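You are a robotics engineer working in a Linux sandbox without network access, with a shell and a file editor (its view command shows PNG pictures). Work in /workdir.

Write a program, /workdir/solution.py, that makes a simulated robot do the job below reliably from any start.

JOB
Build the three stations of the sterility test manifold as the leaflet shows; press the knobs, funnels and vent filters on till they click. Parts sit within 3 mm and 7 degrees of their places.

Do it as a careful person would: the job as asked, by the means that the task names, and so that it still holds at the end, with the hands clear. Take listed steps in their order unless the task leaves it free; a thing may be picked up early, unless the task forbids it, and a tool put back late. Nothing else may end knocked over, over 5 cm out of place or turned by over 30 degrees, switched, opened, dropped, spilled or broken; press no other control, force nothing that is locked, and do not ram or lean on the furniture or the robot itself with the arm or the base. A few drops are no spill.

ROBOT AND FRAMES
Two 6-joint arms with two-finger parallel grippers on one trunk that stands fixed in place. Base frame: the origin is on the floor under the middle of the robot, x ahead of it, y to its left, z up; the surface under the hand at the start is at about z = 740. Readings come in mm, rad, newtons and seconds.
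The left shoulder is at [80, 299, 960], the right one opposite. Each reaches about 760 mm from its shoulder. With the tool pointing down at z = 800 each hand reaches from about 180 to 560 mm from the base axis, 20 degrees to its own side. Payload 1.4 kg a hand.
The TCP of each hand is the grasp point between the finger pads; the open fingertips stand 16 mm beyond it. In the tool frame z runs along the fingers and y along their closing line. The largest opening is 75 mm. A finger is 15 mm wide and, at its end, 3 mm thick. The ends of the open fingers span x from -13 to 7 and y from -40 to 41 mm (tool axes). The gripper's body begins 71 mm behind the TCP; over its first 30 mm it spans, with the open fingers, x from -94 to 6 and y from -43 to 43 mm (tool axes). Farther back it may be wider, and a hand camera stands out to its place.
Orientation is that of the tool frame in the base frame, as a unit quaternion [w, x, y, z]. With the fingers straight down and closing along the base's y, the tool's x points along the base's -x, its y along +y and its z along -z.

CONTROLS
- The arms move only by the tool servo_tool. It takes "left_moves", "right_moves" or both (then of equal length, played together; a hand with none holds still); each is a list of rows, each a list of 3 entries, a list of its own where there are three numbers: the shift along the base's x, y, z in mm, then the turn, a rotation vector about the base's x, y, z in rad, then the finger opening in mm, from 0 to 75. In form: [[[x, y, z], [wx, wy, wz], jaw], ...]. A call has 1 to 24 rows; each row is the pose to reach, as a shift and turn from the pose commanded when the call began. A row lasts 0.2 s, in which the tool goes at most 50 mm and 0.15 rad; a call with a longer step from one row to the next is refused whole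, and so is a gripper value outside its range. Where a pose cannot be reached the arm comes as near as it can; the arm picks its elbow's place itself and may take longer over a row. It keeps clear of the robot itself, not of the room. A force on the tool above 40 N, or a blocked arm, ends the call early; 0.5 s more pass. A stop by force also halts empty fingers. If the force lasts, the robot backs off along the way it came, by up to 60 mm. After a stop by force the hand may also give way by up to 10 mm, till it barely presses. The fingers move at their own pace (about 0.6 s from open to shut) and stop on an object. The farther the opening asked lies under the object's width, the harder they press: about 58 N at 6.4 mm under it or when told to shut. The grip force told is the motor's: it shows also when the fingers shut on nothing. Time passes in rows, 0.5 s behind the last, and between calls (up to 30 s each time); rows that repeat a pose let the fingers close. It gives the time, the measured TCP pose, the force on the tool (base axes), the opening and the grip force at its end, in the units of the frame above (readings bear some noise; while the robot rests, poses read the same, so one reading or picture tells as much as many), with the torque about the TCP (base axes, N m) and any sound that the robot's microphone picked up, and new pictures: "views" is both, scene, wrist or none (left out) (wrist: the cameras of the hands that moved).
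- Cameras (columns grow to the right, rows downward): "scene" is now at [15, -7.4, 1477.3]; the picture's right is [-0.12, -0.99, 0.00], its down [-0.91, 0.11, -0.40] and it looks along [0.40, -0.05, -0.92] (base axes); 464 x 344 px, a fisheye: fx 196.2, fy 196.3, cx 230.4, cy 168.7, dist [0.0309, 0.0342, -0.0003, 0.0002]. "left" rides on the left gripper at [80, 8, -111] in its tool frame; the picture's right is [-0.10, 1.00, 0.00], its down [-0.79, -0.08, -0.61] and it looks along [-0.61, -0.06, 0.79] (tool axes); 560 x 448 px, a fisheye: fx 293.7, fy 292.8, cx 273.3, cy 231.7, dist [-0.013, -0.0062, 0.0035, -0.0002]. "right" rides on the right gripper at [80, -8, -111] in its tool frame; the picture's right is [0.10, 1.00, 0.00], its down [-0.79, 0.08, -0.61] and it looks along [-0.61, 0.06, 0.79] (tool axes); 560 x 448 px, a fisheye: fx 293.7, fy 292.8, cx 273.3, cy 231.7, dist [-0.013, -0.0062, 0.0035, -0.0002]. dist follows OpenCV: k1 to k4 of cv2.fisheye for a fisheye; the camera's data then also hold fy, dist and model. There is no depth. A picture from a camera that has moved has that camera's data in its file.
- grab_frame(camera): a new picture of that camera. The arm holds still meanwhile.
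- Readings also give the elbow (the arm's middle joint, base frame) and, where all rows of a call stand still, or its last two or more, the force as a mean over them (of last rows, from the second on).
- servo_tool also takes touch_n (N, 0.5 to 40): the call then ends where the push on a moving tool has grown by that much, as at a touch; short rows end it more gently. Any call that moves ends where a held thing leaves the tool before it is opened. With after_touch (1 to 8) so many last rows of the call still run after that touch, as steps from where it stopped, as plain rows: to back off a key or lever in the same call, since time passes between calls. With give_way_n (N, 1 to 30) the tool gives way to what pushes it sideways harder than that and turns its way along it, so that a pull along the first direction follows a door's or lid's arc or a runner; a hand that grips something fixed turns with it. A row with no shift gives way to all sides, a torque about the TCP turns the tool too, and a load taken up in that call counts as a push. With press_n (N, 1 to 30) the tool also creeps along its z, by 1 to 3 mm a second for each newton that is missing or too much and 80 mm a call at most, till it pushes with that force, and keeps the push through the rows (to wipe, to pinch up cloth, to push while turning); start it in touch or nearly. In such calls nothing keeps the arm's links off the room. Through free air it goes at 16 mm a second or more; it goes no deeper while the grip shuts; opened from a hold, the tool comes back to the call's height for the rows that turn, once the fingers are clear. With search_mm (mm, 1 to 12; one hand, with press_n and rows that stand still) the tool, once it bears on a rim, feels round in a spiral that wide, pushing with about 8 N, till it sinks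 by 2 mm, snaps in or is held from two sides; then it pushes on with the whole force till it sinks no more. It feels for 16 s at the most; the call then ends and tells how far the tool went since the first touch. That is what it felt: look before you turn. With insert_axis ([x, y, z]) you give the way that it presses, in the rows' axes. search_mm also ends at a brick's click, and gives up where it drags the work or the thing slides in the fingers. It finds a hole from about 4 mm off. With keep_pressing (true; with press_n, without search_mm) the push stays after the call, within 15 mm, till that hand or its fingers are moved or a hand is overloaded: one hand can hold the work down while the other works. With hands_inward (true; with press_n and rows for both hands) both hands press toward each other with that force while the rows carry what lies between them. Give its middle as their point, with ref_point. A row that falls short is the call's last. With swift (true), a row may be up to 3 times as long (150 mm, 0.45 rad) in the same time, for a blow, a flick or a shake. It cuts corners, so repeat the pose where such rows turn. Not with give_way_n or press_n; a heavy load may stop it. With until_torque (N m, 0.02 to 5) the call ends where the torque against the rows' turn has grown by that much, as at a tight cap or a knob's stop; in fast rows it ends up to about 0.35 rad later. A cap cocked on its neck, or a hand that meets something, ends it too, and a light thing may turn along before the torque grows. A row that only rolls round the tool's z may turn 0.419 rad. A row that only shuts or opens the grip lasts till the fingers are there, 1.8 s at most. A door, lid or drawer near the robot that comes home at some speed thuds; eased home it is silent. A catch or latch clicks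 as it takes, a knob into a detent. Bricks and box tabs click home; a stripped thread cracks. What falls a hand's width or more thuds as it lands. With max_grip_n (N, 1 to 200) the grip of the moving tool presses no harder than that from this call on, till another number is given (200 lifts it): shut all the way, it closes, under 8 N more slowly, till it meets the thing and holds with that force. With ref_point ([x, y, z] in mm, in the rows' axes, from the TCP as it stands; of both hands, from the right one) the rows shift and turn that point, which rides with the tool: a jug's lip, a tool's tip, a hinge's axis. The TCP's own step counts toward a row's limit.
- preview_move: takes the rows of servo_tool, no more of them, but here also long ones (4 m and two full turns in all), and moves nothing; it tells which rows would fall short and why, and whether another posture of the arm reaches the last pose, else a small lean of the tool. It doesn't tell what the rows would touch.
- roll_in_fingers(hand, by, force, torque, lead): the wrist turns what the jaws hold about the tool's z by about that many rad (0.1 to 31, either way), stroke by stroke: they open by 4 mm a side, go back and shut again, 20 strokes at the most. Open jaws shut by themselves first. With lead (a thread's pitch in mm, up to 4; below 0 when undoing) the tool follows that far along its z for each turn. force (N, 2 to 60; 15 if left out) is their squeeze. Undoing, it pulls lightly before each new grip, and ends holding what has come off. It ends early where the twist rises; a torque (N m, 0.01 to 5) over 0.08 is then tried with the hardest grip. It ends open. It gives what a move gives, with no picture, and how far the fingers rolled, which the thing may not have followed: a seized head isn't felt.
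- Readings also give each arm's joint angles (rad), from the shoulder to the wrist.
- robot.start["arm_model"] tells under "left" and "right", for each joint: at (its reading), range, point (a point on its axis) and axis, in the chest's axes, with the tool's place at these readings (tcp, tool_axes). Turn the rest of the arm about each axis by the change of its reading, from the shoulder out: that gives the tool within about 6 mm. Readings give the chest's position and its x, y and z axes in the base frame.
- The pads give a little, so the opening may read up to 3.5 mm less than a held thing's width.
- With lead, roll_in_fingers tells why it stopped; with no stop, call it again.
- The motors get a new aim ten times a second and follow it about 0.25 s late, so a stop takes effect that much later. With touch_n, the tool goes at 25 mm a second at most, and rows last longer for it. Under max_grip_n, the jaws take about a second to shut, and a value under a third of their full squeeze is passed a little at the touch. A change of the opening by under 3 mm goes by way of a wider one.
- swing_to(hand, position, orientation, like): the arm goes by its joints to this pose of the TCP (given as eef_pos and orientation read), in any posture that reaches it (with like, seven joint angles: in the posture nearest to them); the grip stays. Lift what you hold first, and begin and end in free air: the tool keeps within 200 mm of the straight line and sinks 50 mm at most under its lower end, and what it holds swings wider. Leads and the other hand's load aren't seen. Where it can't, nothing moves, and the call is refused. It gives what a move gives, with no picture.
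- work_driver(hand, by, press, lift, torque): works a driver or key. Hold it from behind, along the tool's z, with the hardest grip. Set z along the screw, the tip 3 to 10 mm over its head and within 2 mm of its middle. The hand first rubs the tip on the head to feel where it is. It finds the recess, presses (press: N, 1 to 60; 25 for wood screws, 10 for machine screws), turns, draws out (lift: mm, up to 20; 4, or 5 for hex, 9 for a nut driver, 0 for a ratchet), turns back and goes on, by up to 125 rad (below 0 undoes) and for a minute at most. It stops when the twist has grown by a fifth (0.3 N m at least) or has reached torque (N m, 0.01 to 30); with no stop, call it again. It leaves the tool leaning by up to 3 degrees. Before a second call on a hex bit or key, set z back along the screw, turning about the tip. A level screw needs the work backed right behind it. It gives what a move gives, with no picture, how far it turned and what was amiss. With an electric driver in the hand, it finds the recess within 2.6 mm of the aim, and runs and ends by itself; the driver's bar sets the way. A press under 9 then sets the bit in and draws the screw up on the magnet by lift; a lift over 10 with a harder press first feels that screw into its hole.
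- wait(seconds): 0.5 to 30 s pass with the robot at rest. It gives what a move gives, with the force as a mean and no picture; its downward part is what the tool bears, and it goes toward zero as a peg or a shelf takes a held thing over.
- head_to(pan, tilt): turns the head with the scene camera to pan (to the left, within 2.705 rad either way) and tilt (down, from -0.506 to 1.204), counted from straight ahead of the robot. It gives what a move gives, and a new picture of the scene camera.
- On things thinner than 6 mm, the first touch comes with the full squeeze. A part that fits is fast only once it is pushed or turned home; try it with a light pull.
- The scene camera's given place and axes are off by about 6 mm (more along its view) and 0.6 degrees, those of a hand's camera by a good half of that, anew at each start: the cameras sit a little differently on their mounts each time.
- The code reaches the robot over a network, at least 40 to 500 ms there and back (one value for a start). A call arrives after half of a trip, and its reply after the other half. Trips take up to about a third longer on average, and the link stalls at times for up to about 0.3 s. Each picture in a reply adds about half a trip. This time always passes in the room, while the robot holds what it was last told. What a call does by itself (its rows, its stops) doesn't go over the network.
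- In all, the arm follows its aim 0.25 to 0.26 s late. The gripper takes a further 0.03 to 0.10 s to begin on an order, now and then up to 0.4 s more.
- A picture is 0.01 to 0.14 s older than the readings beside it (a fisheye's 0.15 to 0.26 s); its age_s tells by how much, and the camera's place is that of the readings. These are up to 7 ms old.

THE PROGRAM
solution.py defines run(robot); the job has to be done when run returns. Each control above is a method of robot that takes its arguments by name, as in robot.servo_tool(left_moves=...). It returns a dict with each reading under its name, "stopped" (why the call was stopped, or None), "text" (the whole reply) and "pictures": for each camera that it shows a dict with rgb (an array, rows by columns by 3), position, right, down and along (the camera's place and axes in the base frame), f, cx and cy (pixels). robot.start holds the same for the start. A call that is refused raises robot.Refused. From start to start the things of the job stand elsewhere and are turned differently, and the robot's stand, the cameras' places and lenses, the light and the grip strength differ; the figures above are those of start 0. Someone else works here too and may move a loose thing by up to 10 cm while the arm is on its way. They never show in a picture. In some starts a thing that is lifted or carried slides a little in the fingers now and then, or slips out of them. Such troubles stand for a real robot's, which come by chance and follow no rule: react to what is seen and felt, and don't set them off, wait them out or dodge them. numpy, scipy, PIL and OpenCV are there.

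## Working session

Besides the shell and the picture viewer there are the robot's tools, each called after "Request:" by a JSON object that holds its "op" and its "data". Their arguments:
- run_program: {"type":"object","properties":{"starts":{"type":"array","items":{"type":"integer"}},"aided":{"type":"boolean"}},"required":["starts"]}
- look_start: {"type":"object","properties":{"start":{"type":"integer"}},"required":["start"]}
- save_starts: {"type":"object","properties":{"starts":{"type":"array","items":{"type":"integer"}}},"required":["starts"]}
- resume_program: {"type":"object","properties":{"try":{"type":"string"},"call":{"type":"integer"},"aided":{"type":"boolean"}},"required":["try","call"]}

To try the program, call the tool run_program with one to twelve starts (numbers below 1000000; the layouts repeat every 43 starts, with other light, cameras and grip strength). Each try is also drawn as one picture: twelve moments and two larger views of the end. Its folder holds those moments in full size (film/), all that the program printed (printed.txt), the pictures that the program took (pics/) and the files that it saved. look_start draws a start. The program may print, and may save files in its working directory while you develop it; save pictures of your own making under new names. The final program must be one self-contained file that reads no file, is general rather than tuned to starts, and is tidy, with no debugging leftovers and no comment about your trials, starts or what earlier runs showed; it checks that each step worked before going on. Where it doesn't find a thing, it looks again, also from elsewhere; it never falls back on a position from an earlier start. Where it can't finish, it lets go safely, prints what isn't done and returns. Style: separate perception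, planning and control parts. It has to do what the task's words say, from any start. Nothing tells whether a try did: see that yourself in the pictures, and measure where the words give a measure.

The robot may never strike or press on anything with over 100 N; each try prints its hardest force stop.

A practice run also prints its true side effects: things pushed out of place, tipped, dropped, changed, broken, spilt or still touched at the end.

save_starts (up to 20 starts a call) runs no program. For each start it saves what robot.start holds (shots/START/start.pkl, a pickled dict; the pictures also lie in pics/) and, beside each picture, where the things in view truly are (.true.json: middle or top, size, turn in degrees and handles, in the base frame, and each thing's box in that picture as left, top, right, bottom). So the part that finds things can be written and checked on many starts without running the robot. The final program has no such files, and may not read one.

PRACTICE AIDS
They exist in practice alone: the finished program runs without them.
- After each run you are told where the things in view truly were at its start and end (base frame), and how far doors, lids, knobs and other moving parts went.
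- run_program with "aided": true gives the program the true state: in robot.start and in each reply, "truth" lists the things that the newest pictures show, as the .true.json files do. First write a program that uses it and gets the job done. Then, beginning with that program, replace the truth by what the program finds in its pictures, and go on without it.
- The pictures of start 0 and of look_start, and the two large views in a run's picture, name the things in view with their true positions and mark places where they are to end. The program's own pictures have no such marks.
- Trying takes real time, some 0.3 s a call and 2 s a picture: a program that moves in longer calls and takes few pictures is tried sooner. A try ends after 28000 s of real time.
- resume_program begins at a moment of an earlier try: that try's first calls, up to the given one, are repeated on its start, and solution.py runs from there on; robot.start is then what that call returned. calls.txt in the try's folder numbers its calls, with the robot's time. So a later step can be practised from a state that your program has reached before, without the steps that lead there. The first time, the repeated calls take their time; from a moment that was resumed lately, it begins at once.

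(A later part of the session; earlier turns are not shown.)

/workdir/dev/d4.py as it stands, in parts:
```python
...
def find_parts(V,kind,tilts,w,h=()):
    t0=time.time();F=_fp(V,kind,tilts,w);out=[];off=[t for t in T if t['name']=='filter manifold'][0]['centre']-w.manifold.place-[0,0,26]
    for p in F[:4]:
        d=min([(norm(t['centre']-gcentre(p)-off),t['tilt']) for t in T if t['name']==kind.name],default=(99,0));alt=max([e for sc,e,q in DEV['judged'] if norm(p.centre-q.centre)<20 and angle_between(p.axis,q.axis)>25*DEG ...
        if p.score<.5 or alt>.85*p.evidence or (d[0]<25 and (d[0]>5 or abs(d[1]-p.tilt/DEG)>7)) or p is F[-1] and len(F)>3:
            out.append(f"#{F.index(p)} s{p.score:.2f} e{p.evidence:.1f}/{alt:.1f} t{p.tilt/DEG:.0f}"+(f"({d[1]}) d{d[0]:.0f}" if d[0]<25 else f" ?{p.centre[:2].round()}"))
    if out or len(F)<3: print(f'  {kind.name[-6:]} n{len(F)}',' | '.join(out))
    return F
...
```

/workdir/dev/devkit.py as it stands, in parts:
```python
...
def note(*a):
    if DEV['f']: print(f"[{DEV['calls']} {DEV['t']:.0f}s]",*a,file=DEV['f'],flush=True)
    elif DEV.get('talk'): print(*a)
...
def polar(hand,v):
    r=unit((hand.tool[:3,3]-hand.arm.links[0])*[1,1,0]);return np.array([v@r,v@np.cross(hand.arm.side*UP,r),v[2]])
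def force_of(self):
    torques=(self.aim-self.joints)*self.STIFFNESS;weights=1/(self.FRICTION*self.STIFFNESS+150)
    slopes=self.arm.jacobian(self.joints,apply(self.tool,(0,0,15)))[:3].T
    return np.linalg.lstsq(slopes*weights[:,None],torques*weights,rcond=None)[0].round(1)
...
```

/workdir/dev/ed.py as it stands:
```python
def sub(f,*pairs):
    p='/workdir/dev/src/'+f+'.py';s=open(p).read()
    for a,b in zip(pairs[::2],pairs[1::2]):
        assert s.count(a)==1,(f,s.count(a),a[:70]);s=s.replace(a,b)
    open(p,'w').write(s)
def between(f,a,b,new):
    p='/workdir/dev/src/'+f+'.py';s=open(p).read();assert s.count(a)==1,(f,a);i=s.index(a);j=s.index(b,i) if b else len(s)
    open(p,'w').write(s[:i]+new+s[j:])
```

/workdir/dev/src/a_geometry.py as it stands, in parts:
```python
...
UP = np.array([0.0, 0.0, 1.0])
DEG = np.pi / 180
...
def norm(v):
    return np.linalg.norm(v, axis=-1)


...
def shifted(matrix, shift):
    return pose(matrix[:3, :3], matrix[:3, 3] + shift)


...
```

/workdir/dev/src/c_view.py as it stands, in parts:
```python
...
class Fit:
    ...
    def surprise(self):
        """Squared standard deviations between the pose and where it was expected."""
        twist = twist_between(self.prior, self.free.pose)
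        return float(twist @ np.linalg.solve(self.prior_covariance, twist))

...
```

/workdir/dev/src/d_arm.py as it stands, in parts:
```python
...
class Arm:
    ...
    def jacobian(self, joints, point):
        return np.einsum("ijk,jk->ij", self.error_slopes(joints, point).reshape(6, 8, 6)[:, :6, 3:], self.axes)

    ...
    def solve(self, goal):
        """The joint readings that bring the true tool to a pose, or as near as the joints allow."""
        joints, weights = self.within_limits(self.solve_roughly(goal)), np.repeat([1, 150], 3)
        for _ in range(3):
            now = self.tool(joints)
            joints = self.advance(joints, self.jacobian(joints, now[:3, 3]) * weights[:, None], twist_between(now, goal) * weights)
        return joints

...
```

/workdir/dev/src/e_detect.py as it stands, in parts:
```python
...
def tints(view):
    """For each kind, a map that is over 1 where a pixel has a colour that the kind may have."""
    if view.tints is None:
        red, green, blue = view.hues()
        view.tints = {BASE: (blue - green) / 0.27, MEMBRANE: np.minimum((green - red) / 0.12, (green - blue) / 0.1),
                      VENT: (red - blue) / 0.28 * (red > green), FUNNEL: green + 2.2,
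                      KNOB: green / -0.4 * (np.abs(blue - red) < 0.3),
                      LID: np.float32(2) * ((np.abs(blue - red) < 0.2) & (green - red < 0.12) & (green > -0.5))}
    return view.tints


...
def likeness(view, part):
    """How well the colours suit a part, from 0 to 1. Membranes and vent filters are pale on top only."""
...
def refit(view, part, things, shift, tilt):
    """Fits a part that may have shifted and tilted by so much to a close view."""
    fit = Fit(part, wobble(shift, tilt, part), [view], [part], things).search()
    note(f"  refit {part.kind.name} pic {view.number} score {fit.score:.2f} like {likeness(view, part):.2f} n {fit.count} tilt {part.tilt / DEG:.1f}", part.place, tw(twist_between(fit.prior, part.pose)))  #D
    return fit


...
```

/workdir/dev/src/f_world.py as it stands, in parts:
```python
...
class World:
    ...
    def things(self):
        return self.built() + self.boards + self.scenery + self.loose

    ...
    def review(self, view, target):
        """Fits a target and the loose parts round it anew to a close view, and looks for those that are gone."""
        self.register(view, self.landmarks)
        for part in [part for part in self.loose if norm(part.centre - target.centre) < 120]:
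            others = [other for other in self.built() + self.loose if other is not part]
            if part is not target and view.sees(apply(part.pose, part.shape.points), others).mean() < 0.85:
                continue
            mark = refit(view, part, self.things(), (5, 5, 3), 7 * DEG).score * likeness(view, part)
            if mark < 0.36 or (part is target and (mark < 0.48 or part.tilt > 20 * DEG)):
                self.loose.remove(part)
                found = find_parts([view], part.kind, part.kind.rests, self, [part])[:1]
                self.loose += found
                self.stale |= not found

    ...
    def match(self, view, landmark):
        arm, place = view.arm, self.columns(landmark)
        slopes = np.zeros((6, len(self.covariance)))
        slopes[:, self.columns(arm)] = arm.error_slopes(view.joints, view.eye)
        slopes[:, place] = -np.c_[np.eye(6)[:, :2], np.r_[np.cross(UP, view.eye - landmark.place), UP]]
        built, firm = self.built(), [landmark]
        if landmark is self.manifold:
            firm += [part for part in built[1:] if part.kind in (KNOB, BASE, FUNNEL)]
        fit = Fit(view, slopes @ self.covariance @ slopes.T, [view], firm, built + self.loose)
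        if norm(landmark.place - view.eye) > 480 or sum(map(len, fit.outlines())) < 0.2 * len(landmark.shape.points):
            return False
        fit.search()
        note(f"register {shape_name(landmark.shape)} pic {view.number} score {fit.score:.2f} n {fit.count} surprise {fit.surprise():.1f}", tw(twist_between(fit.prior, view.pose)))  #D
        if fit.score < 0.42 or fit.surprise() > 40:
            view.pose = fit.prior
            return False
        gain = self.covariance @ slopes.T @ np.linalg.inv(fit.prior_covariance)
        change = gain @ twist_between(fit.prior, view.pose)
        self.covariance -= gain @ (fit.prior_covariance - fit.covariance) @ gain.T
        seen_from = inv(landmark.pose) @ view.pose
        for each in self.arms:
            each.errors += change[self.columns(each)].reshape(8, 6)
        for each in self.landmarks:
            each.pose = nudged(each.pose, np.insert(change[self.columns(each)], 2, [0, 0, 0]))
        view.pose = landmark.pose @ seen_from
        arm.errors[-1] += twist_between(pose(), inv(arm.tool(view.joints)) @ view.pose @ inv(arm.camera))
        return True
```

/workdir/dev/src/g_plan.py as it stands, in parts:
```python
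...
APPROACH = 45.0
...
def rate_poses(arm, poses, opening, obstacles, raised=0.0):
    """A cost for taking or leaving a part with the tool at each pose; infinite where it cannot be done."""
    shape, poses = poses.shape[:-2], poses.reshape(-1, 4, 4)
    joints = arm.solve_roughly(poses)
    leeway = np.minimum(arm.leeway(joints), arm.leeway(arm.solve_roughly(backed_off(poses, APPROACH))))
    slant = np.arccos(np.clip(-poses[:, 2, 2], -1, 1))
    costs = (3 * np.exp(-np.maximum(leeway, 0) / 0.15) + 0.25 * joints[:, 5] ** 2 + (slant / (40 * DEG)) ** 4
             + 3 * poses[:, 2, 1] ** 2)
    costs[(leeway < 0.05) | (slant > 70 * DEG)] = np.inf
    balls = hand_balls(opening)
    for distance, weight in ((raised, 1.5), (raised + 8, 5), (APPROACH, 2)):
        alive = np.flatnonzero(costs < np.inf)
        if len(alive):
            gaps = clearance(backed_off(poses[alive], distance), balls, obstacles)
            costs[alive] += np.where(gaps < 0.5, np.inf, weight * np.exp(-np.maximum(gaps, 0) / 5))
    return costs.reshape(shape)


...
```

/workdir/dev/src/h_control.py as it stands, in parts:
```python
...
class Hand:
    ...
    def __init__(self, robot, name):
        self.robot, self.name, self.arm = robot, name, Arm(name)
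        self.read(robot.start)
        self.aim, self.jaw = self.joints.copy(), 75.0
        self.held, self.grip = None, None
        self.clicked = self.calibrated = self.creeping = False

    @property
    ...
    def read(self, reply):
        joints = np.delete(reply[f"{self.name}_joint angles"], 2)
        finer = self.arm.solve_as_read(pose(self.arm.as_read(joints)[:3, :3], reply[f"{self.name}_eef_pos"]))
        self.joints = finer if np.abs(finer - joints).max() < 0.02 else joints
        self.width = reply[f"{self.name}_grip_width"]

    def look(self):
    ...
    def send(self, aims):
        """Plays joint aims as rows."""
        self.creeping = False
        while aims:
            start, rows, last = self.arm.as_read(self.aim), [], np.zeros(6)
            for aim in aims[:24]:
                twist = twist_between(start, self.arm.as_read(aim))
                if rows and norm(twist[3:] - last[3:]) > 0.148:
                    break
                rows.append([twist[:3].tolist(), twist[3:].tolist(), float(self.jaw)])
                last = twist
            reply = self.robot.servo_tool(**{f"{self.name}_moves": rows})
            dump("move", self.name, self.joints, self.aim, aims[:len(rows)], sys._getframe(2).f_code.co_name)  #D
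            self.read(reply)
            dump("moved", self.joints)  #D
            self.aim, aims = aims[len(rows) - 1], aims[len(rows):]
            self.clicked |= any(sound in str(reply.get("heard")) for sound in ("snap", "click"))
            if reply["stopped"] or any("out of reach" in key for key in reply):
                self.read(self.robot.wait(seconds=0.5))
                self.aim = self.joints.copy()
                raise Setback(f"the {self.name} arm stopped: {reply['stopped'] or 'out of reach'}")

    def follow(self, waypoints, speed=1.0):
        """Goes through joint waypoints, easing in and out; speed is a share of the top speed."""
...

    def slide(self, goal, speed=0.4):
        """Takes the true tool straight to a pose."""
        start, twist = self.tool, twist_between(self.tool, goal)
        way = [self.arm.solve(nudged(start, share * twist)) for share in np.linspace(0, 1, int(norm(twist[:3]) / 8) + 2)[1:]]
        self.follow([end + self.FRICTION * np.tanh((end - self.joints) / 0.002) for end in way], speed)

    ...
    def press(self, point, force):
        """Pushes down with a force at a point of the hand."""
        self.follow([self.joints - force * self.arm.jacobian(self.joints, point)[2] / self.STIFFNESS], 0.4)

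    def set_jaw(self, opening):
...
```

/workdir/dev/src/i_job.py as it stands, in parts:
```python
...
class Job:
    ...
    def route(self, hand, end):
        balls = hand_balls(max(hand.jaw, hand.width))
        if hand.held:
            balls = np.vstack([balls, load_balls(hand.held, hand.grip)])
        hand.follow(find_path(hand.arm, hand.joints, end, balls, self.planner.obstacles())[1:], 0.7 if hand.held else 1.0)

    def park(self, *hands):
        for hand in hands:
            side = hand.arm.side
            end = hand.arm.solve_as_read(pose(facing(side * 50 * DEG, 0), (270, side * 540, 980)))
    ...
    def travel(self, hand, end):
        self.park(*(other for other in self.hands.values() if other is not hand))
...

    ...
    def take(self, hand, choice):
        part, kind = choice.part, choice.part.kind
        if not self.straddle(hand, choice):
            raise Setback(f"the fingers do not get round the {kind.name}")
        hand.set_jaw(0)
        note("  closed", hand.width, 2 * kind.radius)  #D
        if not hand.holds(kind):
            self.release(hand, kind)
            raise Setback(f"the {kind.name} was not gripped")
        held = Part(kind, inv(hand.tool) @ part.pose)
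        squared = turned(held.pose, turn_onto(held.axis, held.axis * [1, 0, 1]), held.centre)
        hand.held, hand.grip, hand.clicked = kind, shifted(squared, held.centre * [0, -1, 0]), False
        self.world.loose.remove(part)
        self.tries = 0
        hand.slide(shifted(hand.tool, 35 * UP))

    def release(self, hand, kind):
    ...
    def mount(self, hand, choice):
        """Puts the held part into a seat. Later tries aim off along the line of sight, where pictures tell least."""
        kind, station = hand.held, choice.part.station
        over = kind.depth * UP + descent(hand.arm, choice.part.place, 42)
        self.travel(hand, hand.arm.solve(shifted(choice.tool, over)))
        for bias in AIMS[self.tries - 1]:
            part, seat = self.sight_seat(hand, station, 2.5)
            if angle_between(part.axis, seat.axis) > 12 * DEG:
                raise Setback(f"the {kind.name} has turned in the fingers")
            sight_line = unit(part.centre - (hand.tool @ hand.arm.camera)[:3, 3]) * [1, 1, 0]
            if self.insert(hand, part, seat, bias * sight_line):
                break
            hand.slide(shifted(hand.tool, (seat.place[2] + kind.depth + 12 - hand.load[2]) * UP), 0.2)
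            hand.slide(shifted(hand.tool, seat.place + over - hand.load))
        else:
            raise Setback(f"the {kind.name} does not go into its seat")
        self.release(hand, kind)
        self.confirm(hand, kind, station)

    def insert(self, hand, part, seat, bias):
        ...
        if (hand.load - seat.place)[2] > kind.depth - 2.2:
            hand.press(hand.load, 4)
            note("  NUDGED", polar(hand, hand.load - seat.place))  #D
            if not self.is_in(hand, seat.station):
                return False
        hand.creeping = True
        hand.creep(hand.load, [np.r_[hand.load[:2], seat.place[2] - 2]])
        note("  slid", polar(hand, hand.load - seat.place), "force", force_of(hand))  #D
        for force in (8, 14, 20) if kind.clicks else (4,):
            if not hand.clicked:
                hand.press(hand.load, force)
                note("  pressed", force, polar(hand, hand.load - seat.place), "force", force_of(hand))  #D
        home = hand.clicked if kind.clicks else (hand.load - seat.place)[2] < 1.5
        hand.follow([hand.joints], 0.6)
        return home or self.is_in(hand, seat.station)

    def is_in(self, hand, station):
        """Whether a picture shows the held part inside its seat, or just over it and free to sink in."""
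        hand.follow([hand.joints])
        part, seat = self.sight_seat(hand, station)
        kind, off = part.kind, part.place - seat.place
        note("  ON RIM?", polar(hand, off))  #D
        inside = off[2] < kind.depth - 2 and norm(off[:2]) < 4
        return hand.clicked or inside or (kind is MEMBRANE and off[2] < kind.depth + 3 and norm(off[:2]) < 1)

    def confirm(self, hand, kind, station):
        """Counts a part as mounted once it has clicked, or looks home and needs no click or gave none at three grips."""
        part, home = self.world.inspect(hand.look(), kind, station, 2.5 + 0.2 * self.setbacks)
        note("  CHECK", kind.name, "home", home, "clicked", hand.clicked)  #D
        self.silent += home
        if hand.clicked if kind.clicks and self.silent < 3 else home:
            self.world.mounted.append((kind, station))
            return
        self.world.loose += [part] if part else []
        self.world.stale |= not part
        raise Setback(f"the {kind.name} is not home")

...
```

```bash
cd /workdir/dev; cat src/a_geometry.py src/b_shapes.py; cat build.py ed.py p1.py w.sh
```

```text
"""Builds the three stations of the sterility test manifold.

The leaflet's order is kept: knobs, filter bases, membranes, funnels, lids, vent filters.
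Perception fits the known outlines of the parts to the hand cameras' pictures, planning chooses
reachable and collision-free hand poses, and control carries them out and checks each step.
Lengths are in mm and angles in rad; poses are 4 x 4 matrices.
"""
import itertools
from dataclasses import dataclass

import cv2
import numpy as np

# ======================================================================================
# Geometry
# ======================================================================================

UP = np.array([0.0, 0.0, 1.0])
DEG = np.pi / 180
TABLE = 740.0
SIDE = {"left": 1.0, "right": -1.0}


def norm(v):
    return np.linalg.norm(v, axis=-1)


def unit(v):
    v = np.asarray(v, float)
    return v / (norm(v)[..., None] + 1e-12)


def wrap(angle):
    return (angle + np.pi) % (2 * np.pi) - np.pi


def rot(vector):
    return cv2.Rodrigues(np.array(vector, float))[0]


def rotvec(matrix):
    return cv2.Rodrigues(np.array(matrix, float))[0].ravel()


def angle_between(a, b):
    return float(np.arctan2(norm(np.cross(a, b)), np.dot(a, b)))


def turn_onto(a, b):
    """The least rotation that takes direction a to direction b."""
    axis = np.cross(a, b)
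    if norm(axis) < 1e-9:
        axis = np.cross(a, [0.6, 0.8, 0.1])
    return rot(unit(axis) * angle_between(a, b))


def pose(rotation=None, position=(0, 0, 0)):
    matrix = np.eye(4)
    if rotation is not None:
        matrix[:3, :3] = rotation
    matrix[:3, 3] = position
    return matrix


def inv(matrix):
    return pose(matrix[:3, :3].T, -matrix[:3, :3].T @ matrix[:3, 3])


def apply(matrix, points):
    return np.asarray(points, float) @ matrix[:3, :3].T + matrix[:3, 3]


def shifted(matrix, shift):
    return pose(matrix[:3, :3], matrix[:3, 3] + shift)


def turned(matrix, rotation, about):
    return pose(rotation @ matrix[:3, :3], about + rotation @ (matrix[:3, 3] - about))


def nudged(matrix, twist):
    """The pose shifted by twist[:3] and turned about its own origin by twist[3:]."""
    return pose(rot(twist[3:]) @ matrix[:3, :3], matrix[:3, 3] + twist[:3])


def twist_between(start, end):
    return np.r_[end[:3, 3] - start[:3, 3], rotvec(end[:3, :3] @ start[:3, :3].T)]
# ======================================================================================
# Perception: shapes
# ======================================================================================


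class Shape:
    """The edges that a thing shows and the solids that hide edges, in the thing's own frame.

    rings: (x, y, z, radius) circles; tubes: (x, y, z0, z1, outer, inner) upright solids whose
    flanks are edges too; lines: pairs of points; hulls: convex solids as rows (normal, offset).
    """

    def __init__(self, rings=(), tubes=(), lines=(), hulls=(), spacing=2.0):
        self.rings, self.lines = np.array(rings, float).reshape(-1, 4), lines
        self.tubes = np.array(tubes, float).reshape(-1, 6)
        self.hulls = [np.array(hull, float) for hull in hulls]
        points, tangents = [np.zeros((0, 3))], [np.zeros((0, 3))]
        for x, y, z, radius in rings:
            a = np.linspace(0, 2 * np.pi, max(14, int(2 * np.pi * radius / spacing)), endpoint=False)
            points.append(np.c_[x + radius * np.cos(a), y + radius * np.sin(a), z + 0 * a])
            tangents.append(np.c_[-np.sin(a), np.cos(a), 0 * a])
        for start, end in np.array(lines, float).reshape(-1, 2, 3):
            count = max(2, int(norm(end - start) / spacing / 1.5))
            points.append(start + (np.arange(count)[:, None] + 0.5) / count * (end - start))
            tangents.append(np.tile(unit(end - start), (count, 1)))
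        self.points, self.tangents = np.vstack(points), np.vstack(tangents)
        self.flanks = np.array([(x, y, z, outer, side) for x, y, z0, z1, outer, _ in self.tubes
                                for z in np.arange(z0 + 1.5, z1 - 1, spacing * 0.75)
                                for side in (-1, 1)]).reshape(-1, 5)

    def edges(self, eye):
        """Points and tangents of all edges for an eye at this place, hidden ones included."""
        centre, radius, side = self.flanks[:, :3], self.flanks[:, 3], self.flanks[:, 4]
        to_eye = eye[:2] - centre[:, :2]
        a = np.arctan2(to_eye[:, 1], to_eye[:, 0]) + side * np.arccos(np.minimum(1, radius / (norm(to_eye) + 1e-9)))
        flank = centre + radius[:, None] * np.c_[np.cos(a), np.sin(a), 0 * a]
        return np.vstack([self.points, flank]), np.vstack([self.tangents, np.tile(UP, (len(flank), 1))])

    def hides(self, eye, points, margin):
        """Which points the solids, grown by the margin, hide from the eye."""
        ray = points - eye
        ray = np.where(np.abs(ray) < 1e-9, 1e-9, ray)
        hidden = np.zeros(len(points), bool)
        if len(self.tubes):
            x, y, z0, z1, outer, inner = self.tubes.T[:, :, None]
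            ta, tb = (z0 - margin - eye[2]) / ray[:, 2], (z1 + margin - eye[2]) / ray[:, 2]
            t0, t1 = np.maximum(np.minimum(ta, tb), 0), np.minimum(np.maximum(ta, tb), 1)
            a = ray[:, 0] ** 2 + ray[:, 1] ** 2
            b = (eye[0] - x) * ray[:, 0] + (eye[1] - y) * ray[:, 1]
            c = (eye[0] - x) ** 2 + (eye[1] - y) ** 2
            first, nearest, last = (a * t * t + 2 * b * t + c for t in (t0, np.clip(-b / a, t0, t1), t1))
            in_wall = (inner == 0) | (np.maximum(first, last) > np.maximum(inner - margin, 0) ** 2)
            hidden |= ((t0 < t1) & (nearest < (outer + margin) ** 2) & in_wall).any(0)
        for hull in self.hulls:
            rate = hull[:, :3] @ ray.T
            t = (hull[:, 3] + margin - hull[:, :3] @ eye)[:, None] / np.where(np.abs(rate) < 1e-9, 1e-9, rate)
            hidden |= np.where(rate < 0, t, 0).max(0).clip(0) < np.where(rate >= 0, t, 1).min(0).clip(None, 1)
        return hidden

    def distance(self, points):
        """Distance of points from the solids, with bores counted as filled."""
        nearest = np.full(points.shape[:-1], np.inf)
        for x, y, z0, z1, outer, _ in self.tubes:
            out = np.hypot(points[..., 0] - x, points[..., 1] - y) - outer
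            over = np.abs(points[..., 2] - (z0 + z1) / 2) - (z1 - z0) / 2
            nearest = np.minimum(nearest, np.where((out > 0) & (over > 0), np.hypot(out, over), np.maximum(out, over)))
        for hull in self.hulls:
            nearest = np.minimum(nearest, (points @ hull[:, :3].T - hull[:, 3]).max(-1))
        return nearest


@dataclass(eq=False)
class Body:
    """A shape at a pose."""
    shape: Shape
    pose: np.ndarray

    @property
    def place(self):
        return self.pose[:3, 3]

    @property
    def axis(self):
        return self.pose[:3, 2]

    def hides(self, eye, points, margin):
        back = inv(self.pose)
        return self.shape.hides(apply(back, eye), apply(back, points), margin)

    def distance(self, points):
        return self.shape.distance(apply(inv(self.pose), points))


def box_hull(low, high):
    return np.c_[np.vstack([-np.eye(3), np.eye(3)]), np.r_[-np.array(low, float), high]]


def lathe(rings, tubes, spacing):
    return Shape([(0, 0, *ring) for ring in rings], [(0, 0, *tube) for tube in tubes], spacing=spacing)


@dataclass(eq=False)
class Kind:
    """A sort of part. Its frame has the origin in the middle of its lower end and z along its axis."""
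    name: str
    shape: Shape
    radius: float   # of the band that the fingers hold
    middle: float   # height of the middle of that band
    hold: float     # height at which fingers from above pinch it
    seat: tuple     # y and z of its origin in the manifold's frame once it is mounted
    depth: float    # how far it enters its seat
    clicks: bool
    rests: tuple    # tilts in degrees at which it can lie on a level surface
    share: float    # least share of its band that shows its colour


class Part(Body):
    """One of the parts to be mounted; one in its seat also knows its station."""

    def __init__(self, kind, at, station=None):
        super().__init__(kind.shape, at)
        self.kind, self.station = kind, station

    @property
    def centre(self):
        return self.place + self.kind.middle * self.axis

    @property
    def tilt(self):
        return angle_between(self.axis, UP)


KNOB = Kind("valve knob", lathe(
    [(31.2, 10.2), (28.9, 12.05), (15.9, 12.05), (15.9, 5.7), (0, 5.3)],
    [(0, 15.9, 5.7, 0), (15.9, 28.9, 12.05, 0), (28.9, 31.2, 10.2, 0)], 1.2),
    radius=12.05, middle=22.5, hold=25.5, seat=(-47.25, 30.5), depth=15.0, clicks=True,
    rests=(0, 67, 90, 180), share=0.6)
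BASE = Kind("filter base", lathe(
    [(36.4, 23.7), (36.4, 20.5), (32, 20.5), (28.4, 23.7), (28.4, 27.45), (20.8, 27.45), (0, 7.4)],
    [(0, 20.8, 7.75, 0), (20.8, 28.4, 27.45, 0), (28.4, 32, 23.7, 0), (32, 36.4, 23.7, 20.5)], 2.5),
    radius=27.45, middle=24.5, hold=22.5, seat=(10.7, 32.0), depth=20.0, clicks=False,
    rests=(0, 45, 180), share=0.7)
MEMBRANE = Kind("membrane disc", lathe(
    [(13.8, 17.25), (12.2, 19.35), (0, 19.35)],
    [(0, 12.2, 19.35, 0), (12.2, 13.8, 17.25, 0)], 1.5),
    radius=19.5, middle=7.0, hold=13.0, seat=(10.7, 64.5), depth=4.0, clicks=False,
    rests=(0, 90, 180), share=0.25)
FUNNEL = Kind("filter funnel", lathe(
    [(67.6, 27.4), (67.6, 24.8), (9, 27.4), (0.5, 27.4)],
    [(0.5, 9, 27.4, 24.8), (9, 67.6, 27.4, 24.8)], 2.0),
    radius=27.4, middle=34.0, hold=46.0, seat=(10.7, 60.7), depth=8.0, clicks=True,
    rests=(0, 90, 180), share=0.7)
LID = Kind("funnel lid", lathe(
    [(0, 23.5), (7.8, 27.35), (15.6, 27.35), (16.8, 6.35), (25, 6.35), (25, 2.85)],
    [(0, 7.8, 23.5, 0), (7.8, 15.6, 27.35, 0), (16.8, 25, 6.35, 2.85)], 1.5),
    radius=27.35, middle=11.7, hold=15.5, seat=(10.7, 121.7), depth=7.0, clicks=False,
    rests=(0, 90, 156), share=0.7)
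VENT = Kind("vent filter", lathe(
    [(0, 2.4), (9.4, 13.85), (16.4, 13.85), (17.4, 10.85), (17.4, 3.2), (24, 3.2)],
    [(0, 9.4, 2.6, 0), (9.4, 16.4, 13.85, 0), (17.4, 24, 3.2, 0)], 1.2),
    radius=13.9, middle=12.9, hold=11.5, seat=(10.7, 138.0), depth=8.5, clicks=True,
    rests=(0, 36, 144, 180), share=0.4)
KINDS = (KNOB, BASE, MEMBRANE, FUNNEL, LID, VENT)
SITS_ON = {MEMBRANE: BASE, FUNNEL: BASE, LID: FUNNEL, VENT: LID}
STATIONS = (-85.0, 0.0, 85.0)


def rectangle(left, right, front, back, height, corner=0.0):
    return ([((x, front + corner, height), (x, back - corner, height)) for x in (left, right)]
            + [((left + corner, y, height), (right - corner, y, height)) for y in (front, back)])


def sockets(places, floor, top, radius, bore):
    """The rings and the tubes of upright sockets."""
    return ([(*place, *ring) for place in places for ring in ((top, radius), (top, bore), (floor, radius))],
            [(*place, floor, top, radius, bore) for place in places])


def manifold_shape():
    for_bases = sockets([(x, BASE.seat[0]) for x in STATIONS], 28.5, 51.6, 14.9, 8.4)
    for_knobs = sockets([(x, KNOB.seat[0]) for x in STATIONS], 28.5, 45.6, 11.4, 6.15)
    lines = rectangle(-123.6, 123.6, -64.85, 42.3, 0) + rectangle(-123.6, 123.6, -64.85, 42.3, 27.1)
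    hulls = [box_hull((-123.6, -64.85, 0), (123.6, 42.3, 27.1)), box_hull((97, 42.3, 8), (111, 68, 20))]
    return Shape(for_bases[0] + for_knobs[0], for_bases[1] + for_knobs[1], lines, hulls, 2.5)


def assembly_shape(mounted):
    """The manifold and the parts mounted on it as one shape."""
    rings, tubes = [MANIFOLD.rings], [MANIFOLD.tubes]
    for kind, station in mounted:
        rings.append(kind.shape.rings + (station, *kind.seat, 0))
        tubes.append(kind.shape.tubes + (station, *kind.seat, kind.seat[1], 0, 0))
    return Shape(np.vstack(rings), np.vstack(tubes), MANIFOLD.lines, MANIFOLD.hulls, 2.5)


def board_shape(*rows):
    """A board with rows of three holders, each row given as x, top, radius and bore."""
    rings, tubes = zip(*(sockets([(x, y) for y in STATIONS], 6, *sizes) for x, *sizes in rows))
    lines = rectangle(-125.1, 125.1, -120.1, 120.1, 6, 12) + rectangle(-125.1, 125.1, -120.1, 120.1, 0, 12)
    return Shape(sum(rings, []), sum(tubes, []), lines, [box_hull((-125.1, -120.1, 0), (125.1, 120.1, 6))], 3.5)


def leaflet_shape():
    leaning, hull = rot([0, 30 * DEG, 0]), box_hull((-2.5, -210, 0), (200, 210, 305))
    hull[:, :3] = hull[:, :3] @ leaning.T
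    corners = np.array([(-2.5, -210, 4.3), (-2.5, 210, 4.3), (-2.5, 210, 305), (-2.5, -210, 305)]) @ leaning.T
    return Shape(lines=list(zip(corners, np.roll(corners, 1, 0))), hulls=[hull], spacing=5)


MANIFOLD, LEAFLET = manifold_shape(), leaflet_shape()
BOARDS = {"left": board_shape((-74.9, 21.5, 9.8, 6.4), (85.2, 26.3, 11.8, 8.4)), "right": board_shape((-75, 15, 6.15, 3))}


def gripper_shapes(side, opening):
    """The edges of the fingers, and the solids of the gripper, in the tool frame."""
    lines, hulls = [], [box_hull((-94, -50, -200), (8, 50, -63))]
    for finger in (-1, 1):
        mirror, shift = np.array([1, finger * side, 1]), np.array([0, opening / 2, 0])
        heel = -71.2 if finger > 0 else -64.05
        edges = [((6.34, 3.56, 7.4), (6.34, 7.09, -12.6)), ((6.34, 7.09, -12.6), (6.34, 23, -50.9)),
                 ((-13.58, 0, 5.4), (-43.64, 0, -40.6)), ((6.34, 23, heel), (-25, 23, heel))]
        lines += list((np.array(edges + 3 * [((5.91, 0, 14.3), (5.91, 2.5, 14.3))]) + shift) * mirror)
        for outer, low, high in (((0, 0.985, 0.174, 4.8), -12.6, 14.3), ((0, 0.924, 0.384, 1.7), heel, -12.6)):
            faces = np.array([outer, (0, 1, 0, 23), (0, -1, 0, 0), (1, 0, 0, 6.34), (-0.837, 0, 0.547, 14.3),
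                              (0, 0, -1, -low), (0, 0, 1, high)])
            hulls.append(np.c_[faces[:, :3] * mirror, faces[:, 3] + faces[:, :3] @ shift])
    return Shape(lines=lines, spacing=1.0), Shape(hulls=hulls)
import glob,sys,re
parts=[open(f).read().rstrip('\n') for f in sorted(glob.glob('/workdir/dev/src/*.py'))]
s='\n\n\n'.join(parts)+'\n'
if 'final' in sys.argv: s=''.join(l for l in s.splitlines(True) if not l.rstrip().endswith('#D'))
else: s=s.replace('import itertools','import os; os.environ["OPENBLAS_NUM_THREADS"]="1"; import itertools',1)+'\n\n'+open('/workdir/dev/devkit.py').read()+''.join(a+'\n' for a in sys.argv[1:])
compile(s,'s','exec');open('/workdir/solution.py','w').write(s);print(len(s.splitlines()),'lines')
def sub(f,*pairs):
    p='/workdir/dev/src/'+f+'.py';s=open(p).read()
    for a,b in zip(pairs[::2],pairs[1::2]):
        assert s.count(a)==1,(f,s.count(a),a[:70]);s=s.replace(a,b)
    open(p,'w').write(s)
def between(f,a,b,new):
    p='/workdir/dev/src/'+f+'.py';s=open(p).read();assert s.count(a)==1,(f,a);i=s.index(a);j=s.index(b,i) if b else len(s)
    open(p,'w').write(s[:i]+new+s[j:])
exec(open('lib.py').read())
_n=note
def note(*a):
    if 'no clear' in str(a[0]): print('[NOPATH %.0f]'%a[1],end='')
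def simulate(w):
    P=Planner(w);J={a:a.solve_as_read(pose(facing(a.side*50*DEG,0),(270,a.side*540,980))) for a in w.arms}
    for n in range(30):
        kind=w.next_kind()
        if not kind: break
        parts=[p for p in w.loose if p.kind is kind];c=P.picking(parts,w.arms) if parts else Choice()
        if c.cost==np.inf:
            print(f'\n  STUCK {kind.name}',[(p.centre.round(),round(p.tilt/DEG)) for p in parts]);
            if parts: w.loose.remove(parts[0])
            w.mounted.append((kind,w.free_seats(kind)[0].station));continue
        a=c.arm;j=a.solve(backed_off(c.tool,APPROACH));find_path(a,J[a],j,hand_balls(opening_for(kind)),P.obstacles())
        grip=inv(c.tool)@c.part.pose;w.loose.remove(c.part);d=P.delivery(a,kind,grip,True)
        if d.cost==np.inf: print('NOPLACE');break
        J[a]=a.solve(shifted(d.tool,(40+kind.depth)*UP));find_path(a,a.solve(shifted(c.tool,35*UP)),J[a],np.vstack([hand_balls(2*kind.radius),load_balls(kind,grip)]),P.obstacles())
        sl=lambda t:round(angle_between(-t[:3,2],UP)/DEG)
        print(f"{kind.name.split()[-1 if kind is not VENT else 0][:2]}{a.name[0].upper()}{c.cost:.0f}"+(f"(t{c.part.tilt/DEG:.0f} s{sl(c.tool)}>{sl(d.tool)})" if c.cost>4 else '')+('' if d.part.station is not None else f'STOP{d.part.centre[:2].round()}t{d.part.tilt/DEG:.0f}'),end=' ')
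        if d.part.station is None: w.loose.append(d.part)
        else: w.mounted.append((kind,d.part.station))
if __name__=='__main__':
  for s in sys.argv[1:]:
    t0=time.time();print('start',s,end=': ');simulate(make_world(pickle.load(open(f'/tmp/world{s}.pkl','rb')))[0]);print(round(time.time()-t0),'s')
# w.sh run a b [pattern-to-drop]
awk -F'[][ ]' -v a=$2 -v b=$3 '$2>=a && $2<=b' /workdir/runs/$1/dbg.txt | grep -v "${4:-zzzz}" | sed 's/  */ /g' | cut -c1-${W:-135}
```

```bash
cd /workdir/runs; cat 01[0-4]*/dbg.txt | grep -o "'heard': [^}]*" | cut -c1-80 | sort | uniq -c; for r in 014*; do grep -A1 "heard" $r/dbg.txt | grep -v heard | grep -v '^--' | awk '{print $3,$4}' | sed 's/\[.*//' ; done | sort | uniq -c; grep -h -B1 -A1 "heard" 011_start4/dbg.txt | grep -B3 -A3 pop | cut -c1-150
```

```text
      1 'heard': 'pop'
     50 'heard': 'snap'
      7 'heard': 'snap', 'stops so far': 1
      2 NUDGED 
     21 pressed 8
     13 slid 
[98 208s]   slid [-0.03 -0.89 -1.07] force [-0.3  0.1 -1.1]
[99 210s]    EXTRA {'heard': 'snap'}
[99 210s]   pressed 8 [ 0.2  -1.87 -3.79] force [-0.3  0.1 -7.1]
[100 211s]    EXTRA {'heard': 'pop'}
[103 214s] register manifold pic 103 score 0.56 n 729 surprise 4.9 [-1.1  -0.9  -0.21 -0.14  0.09 -0.29]
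```

```bash
cd /workdir/dev; cat > /tmp/e50.py <<'EOF'
from ed import *
sub('a_geometry','import itertools\nfrom dataclasses','import itertools\nfrom contextlib import suppress\nfrom dataclasses')
sub('h_control',
'''        self.held, self.grip = None, None
        self.clicked = self.calibrated = self.creeping = False
''','''        self.held, self.grip, self.clicks = None, None, 0
        self.calibrated = self.creeping = self.aim_lost = False
''',
'''        self.width = reply[f"{self.name}_grip_width"]
''','''        self.width, sounds = reply[f"{self.name}_grip_width"], str(reply.get("heard"))
        self.clicks += sounds.count("snap") + sounds.count("click") - sounds.count("pop")
''',
'''            self.clicked |= any(sound in str(reply.get("heard")) for sound in ("snap", "click"))
''','',
'''                self.aim = self.joints.copy()
                raise''','''                self.aim, self.aim_lost = self.joints.copy(), True
                raise''',
'''    def slide(self, goal''','''    def find_aim(self):
        """Learns in free air where the motors aim after a stop: midway between where they come to rest from both sides."""
        rests = []
        for sway in (3, -3, 3, -3):
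            self.follow([self.aim + sway * self.FRICTION * [1, 1, 1, -1, 1, 1], self.aim], 0.2)
            rests.append(self.joints)
        note("  AIM FOUND", (np.mean(rests, axis=0) - self.aim) * 1000)  #D
        self.aim, self.aim_lost = np.mean(rests, axis=0), False

    def slide(self, goal''',
'''        self.follow([self.joints - force * self.arm.jacobian(self.joints, point)[2] / self.STIFFNESS], 0.4)
''','''        push = -force * self.arm.jacobian(self.joints, point)[2] / self.STIFFNESS
        with suppress(Setback):
            self.follow([self.joints + push * min(1, 0.14 / np.abs(push).max())], 0.4)
''')
sub('i_job',
'''0.7 if hand.held else 1.0)
''','''0.7 if hand.held else 1.0)
        if hand.aim_lost:
            hand.find_aim()
            hand.follow([end], 0.4)
''',
'''        hand.held, hand.grip, hand.clicked = kind, shifted(squared, held.centre * [0, -1, 0]), False
        self.world.loose.remove(part)
        self.tries = 0
        hand.slide(shifted(hand.tool, 35 * UP))
''','''        hand.held, hand.grip, self.tries = kind, shifted(squared, held.centre * [0, -1, 0]), 0
        self.world.loose.remove(part)
        hand.slide(shifted(hand.tool, 35 * UP))
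''',
'''        self.travel(hand, hand.arm.solve(shifted(choice.tool, over)))
        for bias''','''        self.travel(hand, hand.arm.solve(shifted(choice.tool, over)))
        hand.clicks = 0
        for bias''')
between('i_job','        for force in (8, 14, 20) if','    def is_in','''        return self.push_home(hand, seat) or self.is_in(hand, seat.station)

    def push_home(self, hand, seat):
        """Presses ever harder till all that should click has clicked and stays so; says whether the part got home."""
        clicks = seat.kind.clicks
        for force in (8 if clicks else 4, 10, 14, 20):
            if hand.clicks < 1:
                hand.press(hand.load, force)
                note("  pressed", force, polar(hand, hand.load - seat.place), "force", force_of(hand))  #D
            low = (hand.load - seat.place)[2] < 1.5
            hand.follow([hand.joints], 0.6)
            if hand.clicks >= clicks:
                return clicks or low
        return False

''')
sub('i_job','return hand.clicked or inside','return hand.clicks > 0 or inside',
'"clicked", hand.clicked)','"clicked", hand.clicks)',
'if hand.clicked if kind.clicks','if hand.clicks > 0 if kind.clicks')
sub('g_plan','''    for distance, weight in ((raised, 1.5), (raised + 8, 5), (APPROACH, 2)):
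''','''    body = balls[:, 2] < -65
    for group, distance, weight in ((~body, raised, 1.5), (~body, raised + 8, 5), (body, 0, 10), (..., APPROACH, 2)):
''','distance), balls, obstacles)','distance), balls[group], obstacles)')
sub('f_world','< 0.2 * len(landmark','< 0.12 * len(landmark',
'if fit.score < 0.42 or fit.surprise() > 40:','if fit.score < (0.37 if fit.surprise() < 12 else 0.42) or fit.surprise() > 40:',
'''            mark = refit(view, part, self.things(), (5, 5, 3), 7 * DEG).score * likeness(view, part)
''','''            score = refit(view, part, self.things(), (5, 5, 3), 7 * DEG).score
            mark = score * likeness(view, part)
''',
'''                found = find_parts([view], part.kind, part.kind.rests, self, [part])[:1]
                self.loose += found
''','''                found = [each for each in find_parts([view], part.kind, part.kind.rests, self, [part])
                         if norm(each.centre - part.centre) < 130] + [part] * int(score > 0.55)
                self.loose += found[:1]
''')
sub('e_detect','(green > -0.5))','(green > -0.8))')
EOF
PYTHONPATH=. python3 /tmp/e50.py; grep -n "clicked" src/*.py; python3 build.py; cat src/c_view.py
```

```text
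src/i_job.py:225:        """Presses ever harder till all that should click has clicked and stays so; says whether the part got home."""
src/i_job.py:247:        """Counts a part as mounted once it has clicked, or looks home and needs no click or gave none at three grips."""
src/i_job.py:249:        note("  CHECK", kind.name, "home", home, "clicked", hand.clicks)  #D
1760 lines
# ======================================================================================
# Perception: pictures and outline fitting
# ======================================================================================


class View:
    """A fisheye picture with the pose of its camera."""

    BINS = 8

    def __init__(self, picture):
        self.rgb = np.ascontiguousarray(picture["rgb"], dtype=np.uint8)
        self.focal = np.array([picture["f"], picture["fy"]], float)
        self.centre = np.array([picture["cx"], picture["cy"]], float)
        self.dist = np.array(picture["dist"], float)
        u, _, vt = np.linalg.svd(np.c_[picture["right"], picture["down"], picture["along"]])
        self.pose = pose(u @ vt, picture["position"])
        self.arm, self.joints, self.tints, self.screens = None, None, None, []
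        red, green, blue = cv2.split(255 * (self.rgb.astype(np.float32) / 255) ** 0.7)
        self.tones = cv2.merge([cv2.GaussianBlur(0.3 * red + 0.59 * green + 0.11 * blue, (0, 0), 0.6),
                                cv2.GaussianBlur(0.6 * (red - green), (0, 0), 0.9),
                                cv2.GaussianBlur(0.6 * blue - 0.3 * (red + green), (0, 0), 0.9)])
        self._ridges = {}

    @property
    def eye(self):
        return self.pose[:3, 3]

    def project(self, points):
        local = (points - self.eye) @ self.pose[:3, :3]
        off = np.hypot(local[..., 0], local[..., 1]) + 1e-9
        angle = np.arctan2(off, local[..., 2])
        a2, k = np.minimum(angle * angle, 2.0), self.dist
        bent = angle * (1 + a2 * (k[0] + a2 * (k[1] + a2 * (k[2] + a2 * k[3]))))
        return self.centre + self.focal * local[..., :2] * (bent / off)[..., None]

    def rays(self, pixels):
        flat = (np.asarray(pixels, float) - self.centre) / self.focal
        bent = norm(flat) + 1e-9
        angle, k = bent, self.dist
        for _ in range(8):
            a2 = np.minimum(angle * angle, 2.0)
            angle = bent / (1 + a2 * (k[0] + a2 * (k[1] + a2 * (k[2] + a2 * k[3]))))
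        local = np.concatenate([flat * (np.sin(angle) / bent)[..., None], np.cos(angle)[..., None]], -1)
        return local @ self.pose[:3, :3].T

    def on_level(self, pixels, height):
        ray = self.rays(pixels)
        return self.eye + ray * ((height - self.eye[2]) / np.minimum(ray[..., 2], -1e-3))[..., None]

    def covers(self, pixels, border=4):
        rows, columns = self.rgb.shape[:2]
        inside = (pixels >= border).all(-1) & (pixels < np.array([columns, rows]) - 1 - border).all(-1)
        return inside & (norm(pixels - [columns / 2, rows / 2]) < 0.53 * columns - border)

    def sees(self, points, bodies=(), margin=0.0):
        """Which points are in the picture and not behind the hand, what it holds, or the bodies."""
        seen = self.covers(self.project(points))
        for screen in self.screens:
            seen &= ~screen.hides(np.zeros(3), apply(inv(self.pose), points), 0.3)
        for body in bodies:
            seen &= ~body.hides(self.eye, points, margin)
        return seen

    def sample(self, image, pixels):
        pixels = np.asarray(pixels, np.float32)
        if not pixels.size:
            return np.zeros(pixels.shape[:-1] + image.shape[2:], image.dtype)
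        grid = pixels.reshape(-1, pixels.shape[-2], 2)
        values = cv2.remap(image, grid, None, cv2.INTER_LINEAR, borderMode=cv2.BORDER_REPLICATE)
        return values.reshape(pixels.shape[:-1] + image.shape[2:])

    def hues(self):
        """Logarithms of red, green and blue over those of the picture's common grey."""
        rgb = cv2.GaussianBlur(self.rgb.astype(np.float32), (0, 0), 1) + 4
        few = rgb[::6, ::6].reshape(-1, 3)
        greys = few[(few.min(1) > 0.75 * few.max(1)) & (few[:, 1] > np.percentile(few[:, 1], 45))]
        return cv2.split(np.log(rgb / np.median(greys if len(greys) else few, axis=0)))

    def ridges(self, width):
        """For each edge direction, a map of how much a pixel looks like lying near such an edge."""
        if width not in self._ridges:
            dx, dy = (cv2.Sobel(self.tones, -1, *order, scale=0.125) for order in ((1, 0), (0, 1)))
            xx, yy, xy = (cv2.GaussianBlur((a * b).sum(2), (0, 0), 0.7) for a, b in ((dx, dx), (dy, dy), (dx, dy)))
            strength = np.sqrt(np.hypot(xx - yy, 2 * xy))
            strength = np.maximum(strength - 0.7 * cv2.GaussianBlur(strength, (0, 0), 2.0) - 0.3, 0)
            strength, facing = strength / (strength + 1.5), np.arctan2(2 * xy, xx - yy)
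            maps = []
            for k in range(self.BINS):
                along = strength * np.maximum(np.cos(facing - np.float32(2 * np.pi * k / self.BINS)), 0) ** 3
                along = cv2.dilate(along, cv2.getStructuringElement(cv2.MORPH_ELLIPSE, (2 * width + 1,) * 2))
                along = cv2.GaussianBlur(along, (0, 0), 0.4 + 0.5 * width)
                maps.append(along - 0.7 * cv2.blur(along, (8 * width + 9,) * 2))
            self._ridges[width] = np.pad(np.array(maps)[:, 2:-2, 2:-2], ((0, 0), (2, 2), (2, 2)))
        return self._ridges[width]

    def ridge_values(self, pixels, normals, width):
        maps = self.ridges(width)
        bins = np.round(np.arctan2(normals[..., 1], normals[..., 0]) / np.pi * self.BINS).astype(np.int32) % self.BINS
        column = (pixels[..., 0] + 0.5).astype(np.int32).clip(0, maps.shape[2] - 1)
        row = (pixels[..., 1] + 0.5).astype(np.int32).clip(0, maps.shape[1] - 1)
        return maps.ravel()[(bins * maps.shape[1] + row) * maps.shape[2] + column]

    def edge_peaks(self, pixels, normals, reach, keep=4):
        """Offsets along each normal of the strongest edges that cross it, and how sure each is."""
        steps = np.arange(-reach - 1.5, reach + 1.6, 0.5)
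        line = pixels[:, None] + steps[None, :, None] * normals[:, None]
        along = (normals[:, ::-1] * [1, -1])[:, None]
        before, middle, after = (self.sample(self.tones, line + side * along) for side in (-1.3, 0, 1.3))
        profile = (before + middle + after) / 3
        slope = norm(profile[:, 2:] - profile[:, :-2])
        slope = cv2.blur(slope, (3, 1))
        sideways = norm(after - before)[:, 2:-2] / 2.6
        left, top, right = slope[:, :-2], slope[:, 1:-1], slope[:, 2:]
        strength = np.where((top > left) & (top >= right) & (sideways < 0.7 * top), top, 0)
        place = steps[2:-2] + 0.25 * (right - left) / np.maximum(2 * top - left - right, 1e-6)
        best = np.argsort(-strength, axis=1)[:, :keep]
        strength = np.maximum(np.take_along_axis(strength, best, 1) - 1.2, 0)
        return np.take_along_axis(place, best, 1).clip(-reach - 2, reach + 2), strength / (strength + 3.0)


class Outline:
    """The edge points of a body that a view should show."""

    def __init__(self, view, body, others=()):
        self.view, self.body = view, body
        eye = apply(inv(body.pose), view.eye)
        local, tangents = body.shape.edges(eye)
        points = apply(body.pose, local)
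        pixels = view.project(points)
        along = view.project(points + 0.2 * tangents @ body.pose[:3, :3].T) - pixels
        index = np.flatnonzero(view.covers(pixels) & (norm(along) * norm(points - view.eye) > 0.06 * view.focal[0]))
        index = index[~body.shape.hides(eye, local[index], -0.15)]
        for other in others:
            if other is not body and len(index):
                index = index[~other.hides(view.eye, points[index], -0.2)]
        for screen in view.screens:
            index = index[~screen.hides(np.zeros(3), apply(inv(view.pose), points[index]), 0.3)]
        self.index, self.local, self.pixels = index, local[index], pixels[index]
        self.normals = unit(along[index])[:, ::-1] * [-1, 1]

    def __len__(self):
        return len(self.index)

    def find_edges(self, reach):
        self.peaks, self.sureness = self.view.edge_peaks(self.pixels, self.normals, reach)

    def misses(self, blur):
        """For each point: how far the matching edge lies along its normal, and the match's weight."""
        moved = ((self.view.project(apply(self.body.pose, self.local)) - self.pixels) * self.normals).sum(1)
        gaps = self.peaks - moved[:, None]
        weights = self.sureness * np.exp(-0.5 * (gaps / blur) ** 2)
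        total = weights.sum(1)
        return (weights * gaps).sum(1) / (total + 1e-9), total / (total + 0.25)

    def slopes(self, about):
        """Pixels that each point moves along its normal for a twist of the body about a point."""
        points = apply(self.body.pose, self.local)
        moved = self.view.project(points + 0.01 * np.eye(3)[:, None]) - self.view.project(points)
        rate = (moved * self.normals).sum(2).T / 0.01
        return np.c_[rate, np.cross(points - about, rate)]


def spread(shift, turn):
    """Covariance of a twist from the standard deviations of its shift and its turn."""
    return np.diag(np.r_[np.broadcast_to(shift, 3), np.broadcast_to(turn, 3)] ** 2.0)


def wobble(shift, tilt, part):
    """Covariance of the pose of a round part that may have shifted, and tilted about its centre."""
    covariance, lever = spread(shift, 0), np.eye(6)
    covariance[3:, 3:] = tilt ** 2 * (np.eye(3) - np.outer(part.axis, part.axis))
    lever[:3, 3:] = np.cross(np.eye(3), part.place - part.centre).T
    return lever @ covariance @ lever.T


class Fit:
    """Moves one view or one body until the outlines of the bodies lie on the edges of the views."""

    PIXEL_NOISE = 1.6

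    def __init__(self, free, covariance, views, bodies, others=()):
        self.free, self.views, self.bodies, self.others = free, views, bodies, (*bodies, *others)
        self.prior, self.prior_covariance = free.pose.copy(), covariance + spread(1e-3, 1e-5)
        self.covariance, self.score, self.count = self.prior_covariance, 0.0, 0
        self.sign = -1 if isinstance(free, View) else 1

    def outlines(self):
        found = [Outline(view, body, dict.fromkeys(self.others)) for view in self.views for body in self.bodies]
        return [outline for outline in found if len(outline)]

    def surprise(self):
        """Squared standard deviations between the pose and where it was expected."""
        twist = twist_between(self.prior, self.free.pose)
        return float(twist @ np.linalg.solve(self.prior_covariance, twist))

    def refine(self, blurs=(2.0, 1.2, 0.8)):
        stiffness = np.linalg.inv(self.prior_covariance)
        self.score, self.count, outlines = 0.0, 0, []
        for blur in blurs:
            outlines = self.outlines()
            for outline in outlines:
                outline.find_edges(np.ceil(3 * blur))
            slopes = [self.sign * outline.slopes(self.free.pose[:3, 3]) for outline in outlines]
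            for _ in range(4):
                normal, pull = stiffness.copy(), stiffness @ twist_between(self.free.pose, self.prior)
                for outline, slope in zip(outlines, slopes):
                    miss, weight = outline.misses(blur)
                    weighted = slope.T * (weight / (self.PIXEL_NOISE * max(blur, 1)) ** 2)
                    normal, pull = normal + weighted @ slope, pull + weighted @ miss
                self.covariance = np.linalg.inv(normal)
                self.free.pose = nudged(self.free.pose, 1.3 * self.covariance @ pull)
        if outlines:
            weights = np.concatenate([outline.misses(0.7)[1] for outline in outlines])
            self.score, self.count = float(weights.mean()), len(weights)
        return self

    def guesses(self, keep):
        """The most promising distinct poses among many drawn from the prior."""
        view = self.views[0]
        outlines = [outline for outline in self.outlines() if outline.view is view]
        if not outlines:
            return []
        every = sum(map(len, outlines)) // 130 + 1
        points = np.vstack([apply(outline.body.pose, outline.local) for outline in outlines])[::every]
        normals = np.vstack([outline.normals for outline in outlines])[::every]
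        pixels, root = view.project(points), np.linalg.cholesky(self.prior_covariance)
        flow = np.array([view.project(points + self.sign * 0.01 * (mode[:3] + np.cross(mode[3:], points - self.prior[:3, 3])))
                         - pixels for mode in root.T]).reshape(6, -1) / 0.01
        sizes = np.linalg.svd(flow, compute_uv=False) / np.sqrt(len(points))
        if sizes[0] < 1.2:
            return []
        flow, pixels, dice = flow.astype(np.float32), pixels.astype(np.float32), np.random.default_rng(0)

        def best_of(draws, width, count):
            marks = np.concatenate([
                view.ridge_values(pixels + (part.astype(np.float32) @ flow).reshape(len(part), -1, 2), normals, width).mean(1)
                for part in np.array_split(draws, len(draws) // 2000 + 1)]) - 0.001 * (draws ** 2).sum(1)
            draws, chosen = draws[np.argsort(-marks)[:3000]], []
            while len(draws) and len(chosen) < count:
                chosen.append(draws[0])
                draws = draws[norm((draws - draws[0]) @ scale) > 3]
            return np.array(chosen)

        scale = np.linalg.cholesky(flow.astype(float) @ flow.T / len(points) + 1e-3 * np.eye(6))
        jitter = np.linalg.cholesky(np.linalg.inv(scale @ scale.T / 1.5 ** 2 + 4 * np.eye(6)))
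        draws = 1.2 * dice.standard_normal((int(np.clip(12 * np.prod(1 + sizes / 1.5), 500, 60000)), 6))
        draws = best_of(draws, 2, 30)
        for width, count in ((2, 15), (1, keep)):
            draws = np.repeat(draws, 120, axis=0)
            draws = best_of(draws + dice.standard_normal(draws.shape) @ jitter.T, width, count)
        return [nudged(self.prior, root @ draw) for draw in draws]

    def search(self, keep=3):
        """Refines from the prior and from the best guesses, and keeps the best result."""
        results = []
        for guess in [self.prior, *self.guesses(keep)]:
            self.free.pose = guess
            self.refine()
            results.append((self.score * min(1, self.count / 30) - 0.002 * self.surprise(), self.free.pose))
        self.free.pose = max(results, key=lambda result: result[0])[1]
        return self.refine((0.8,))
```

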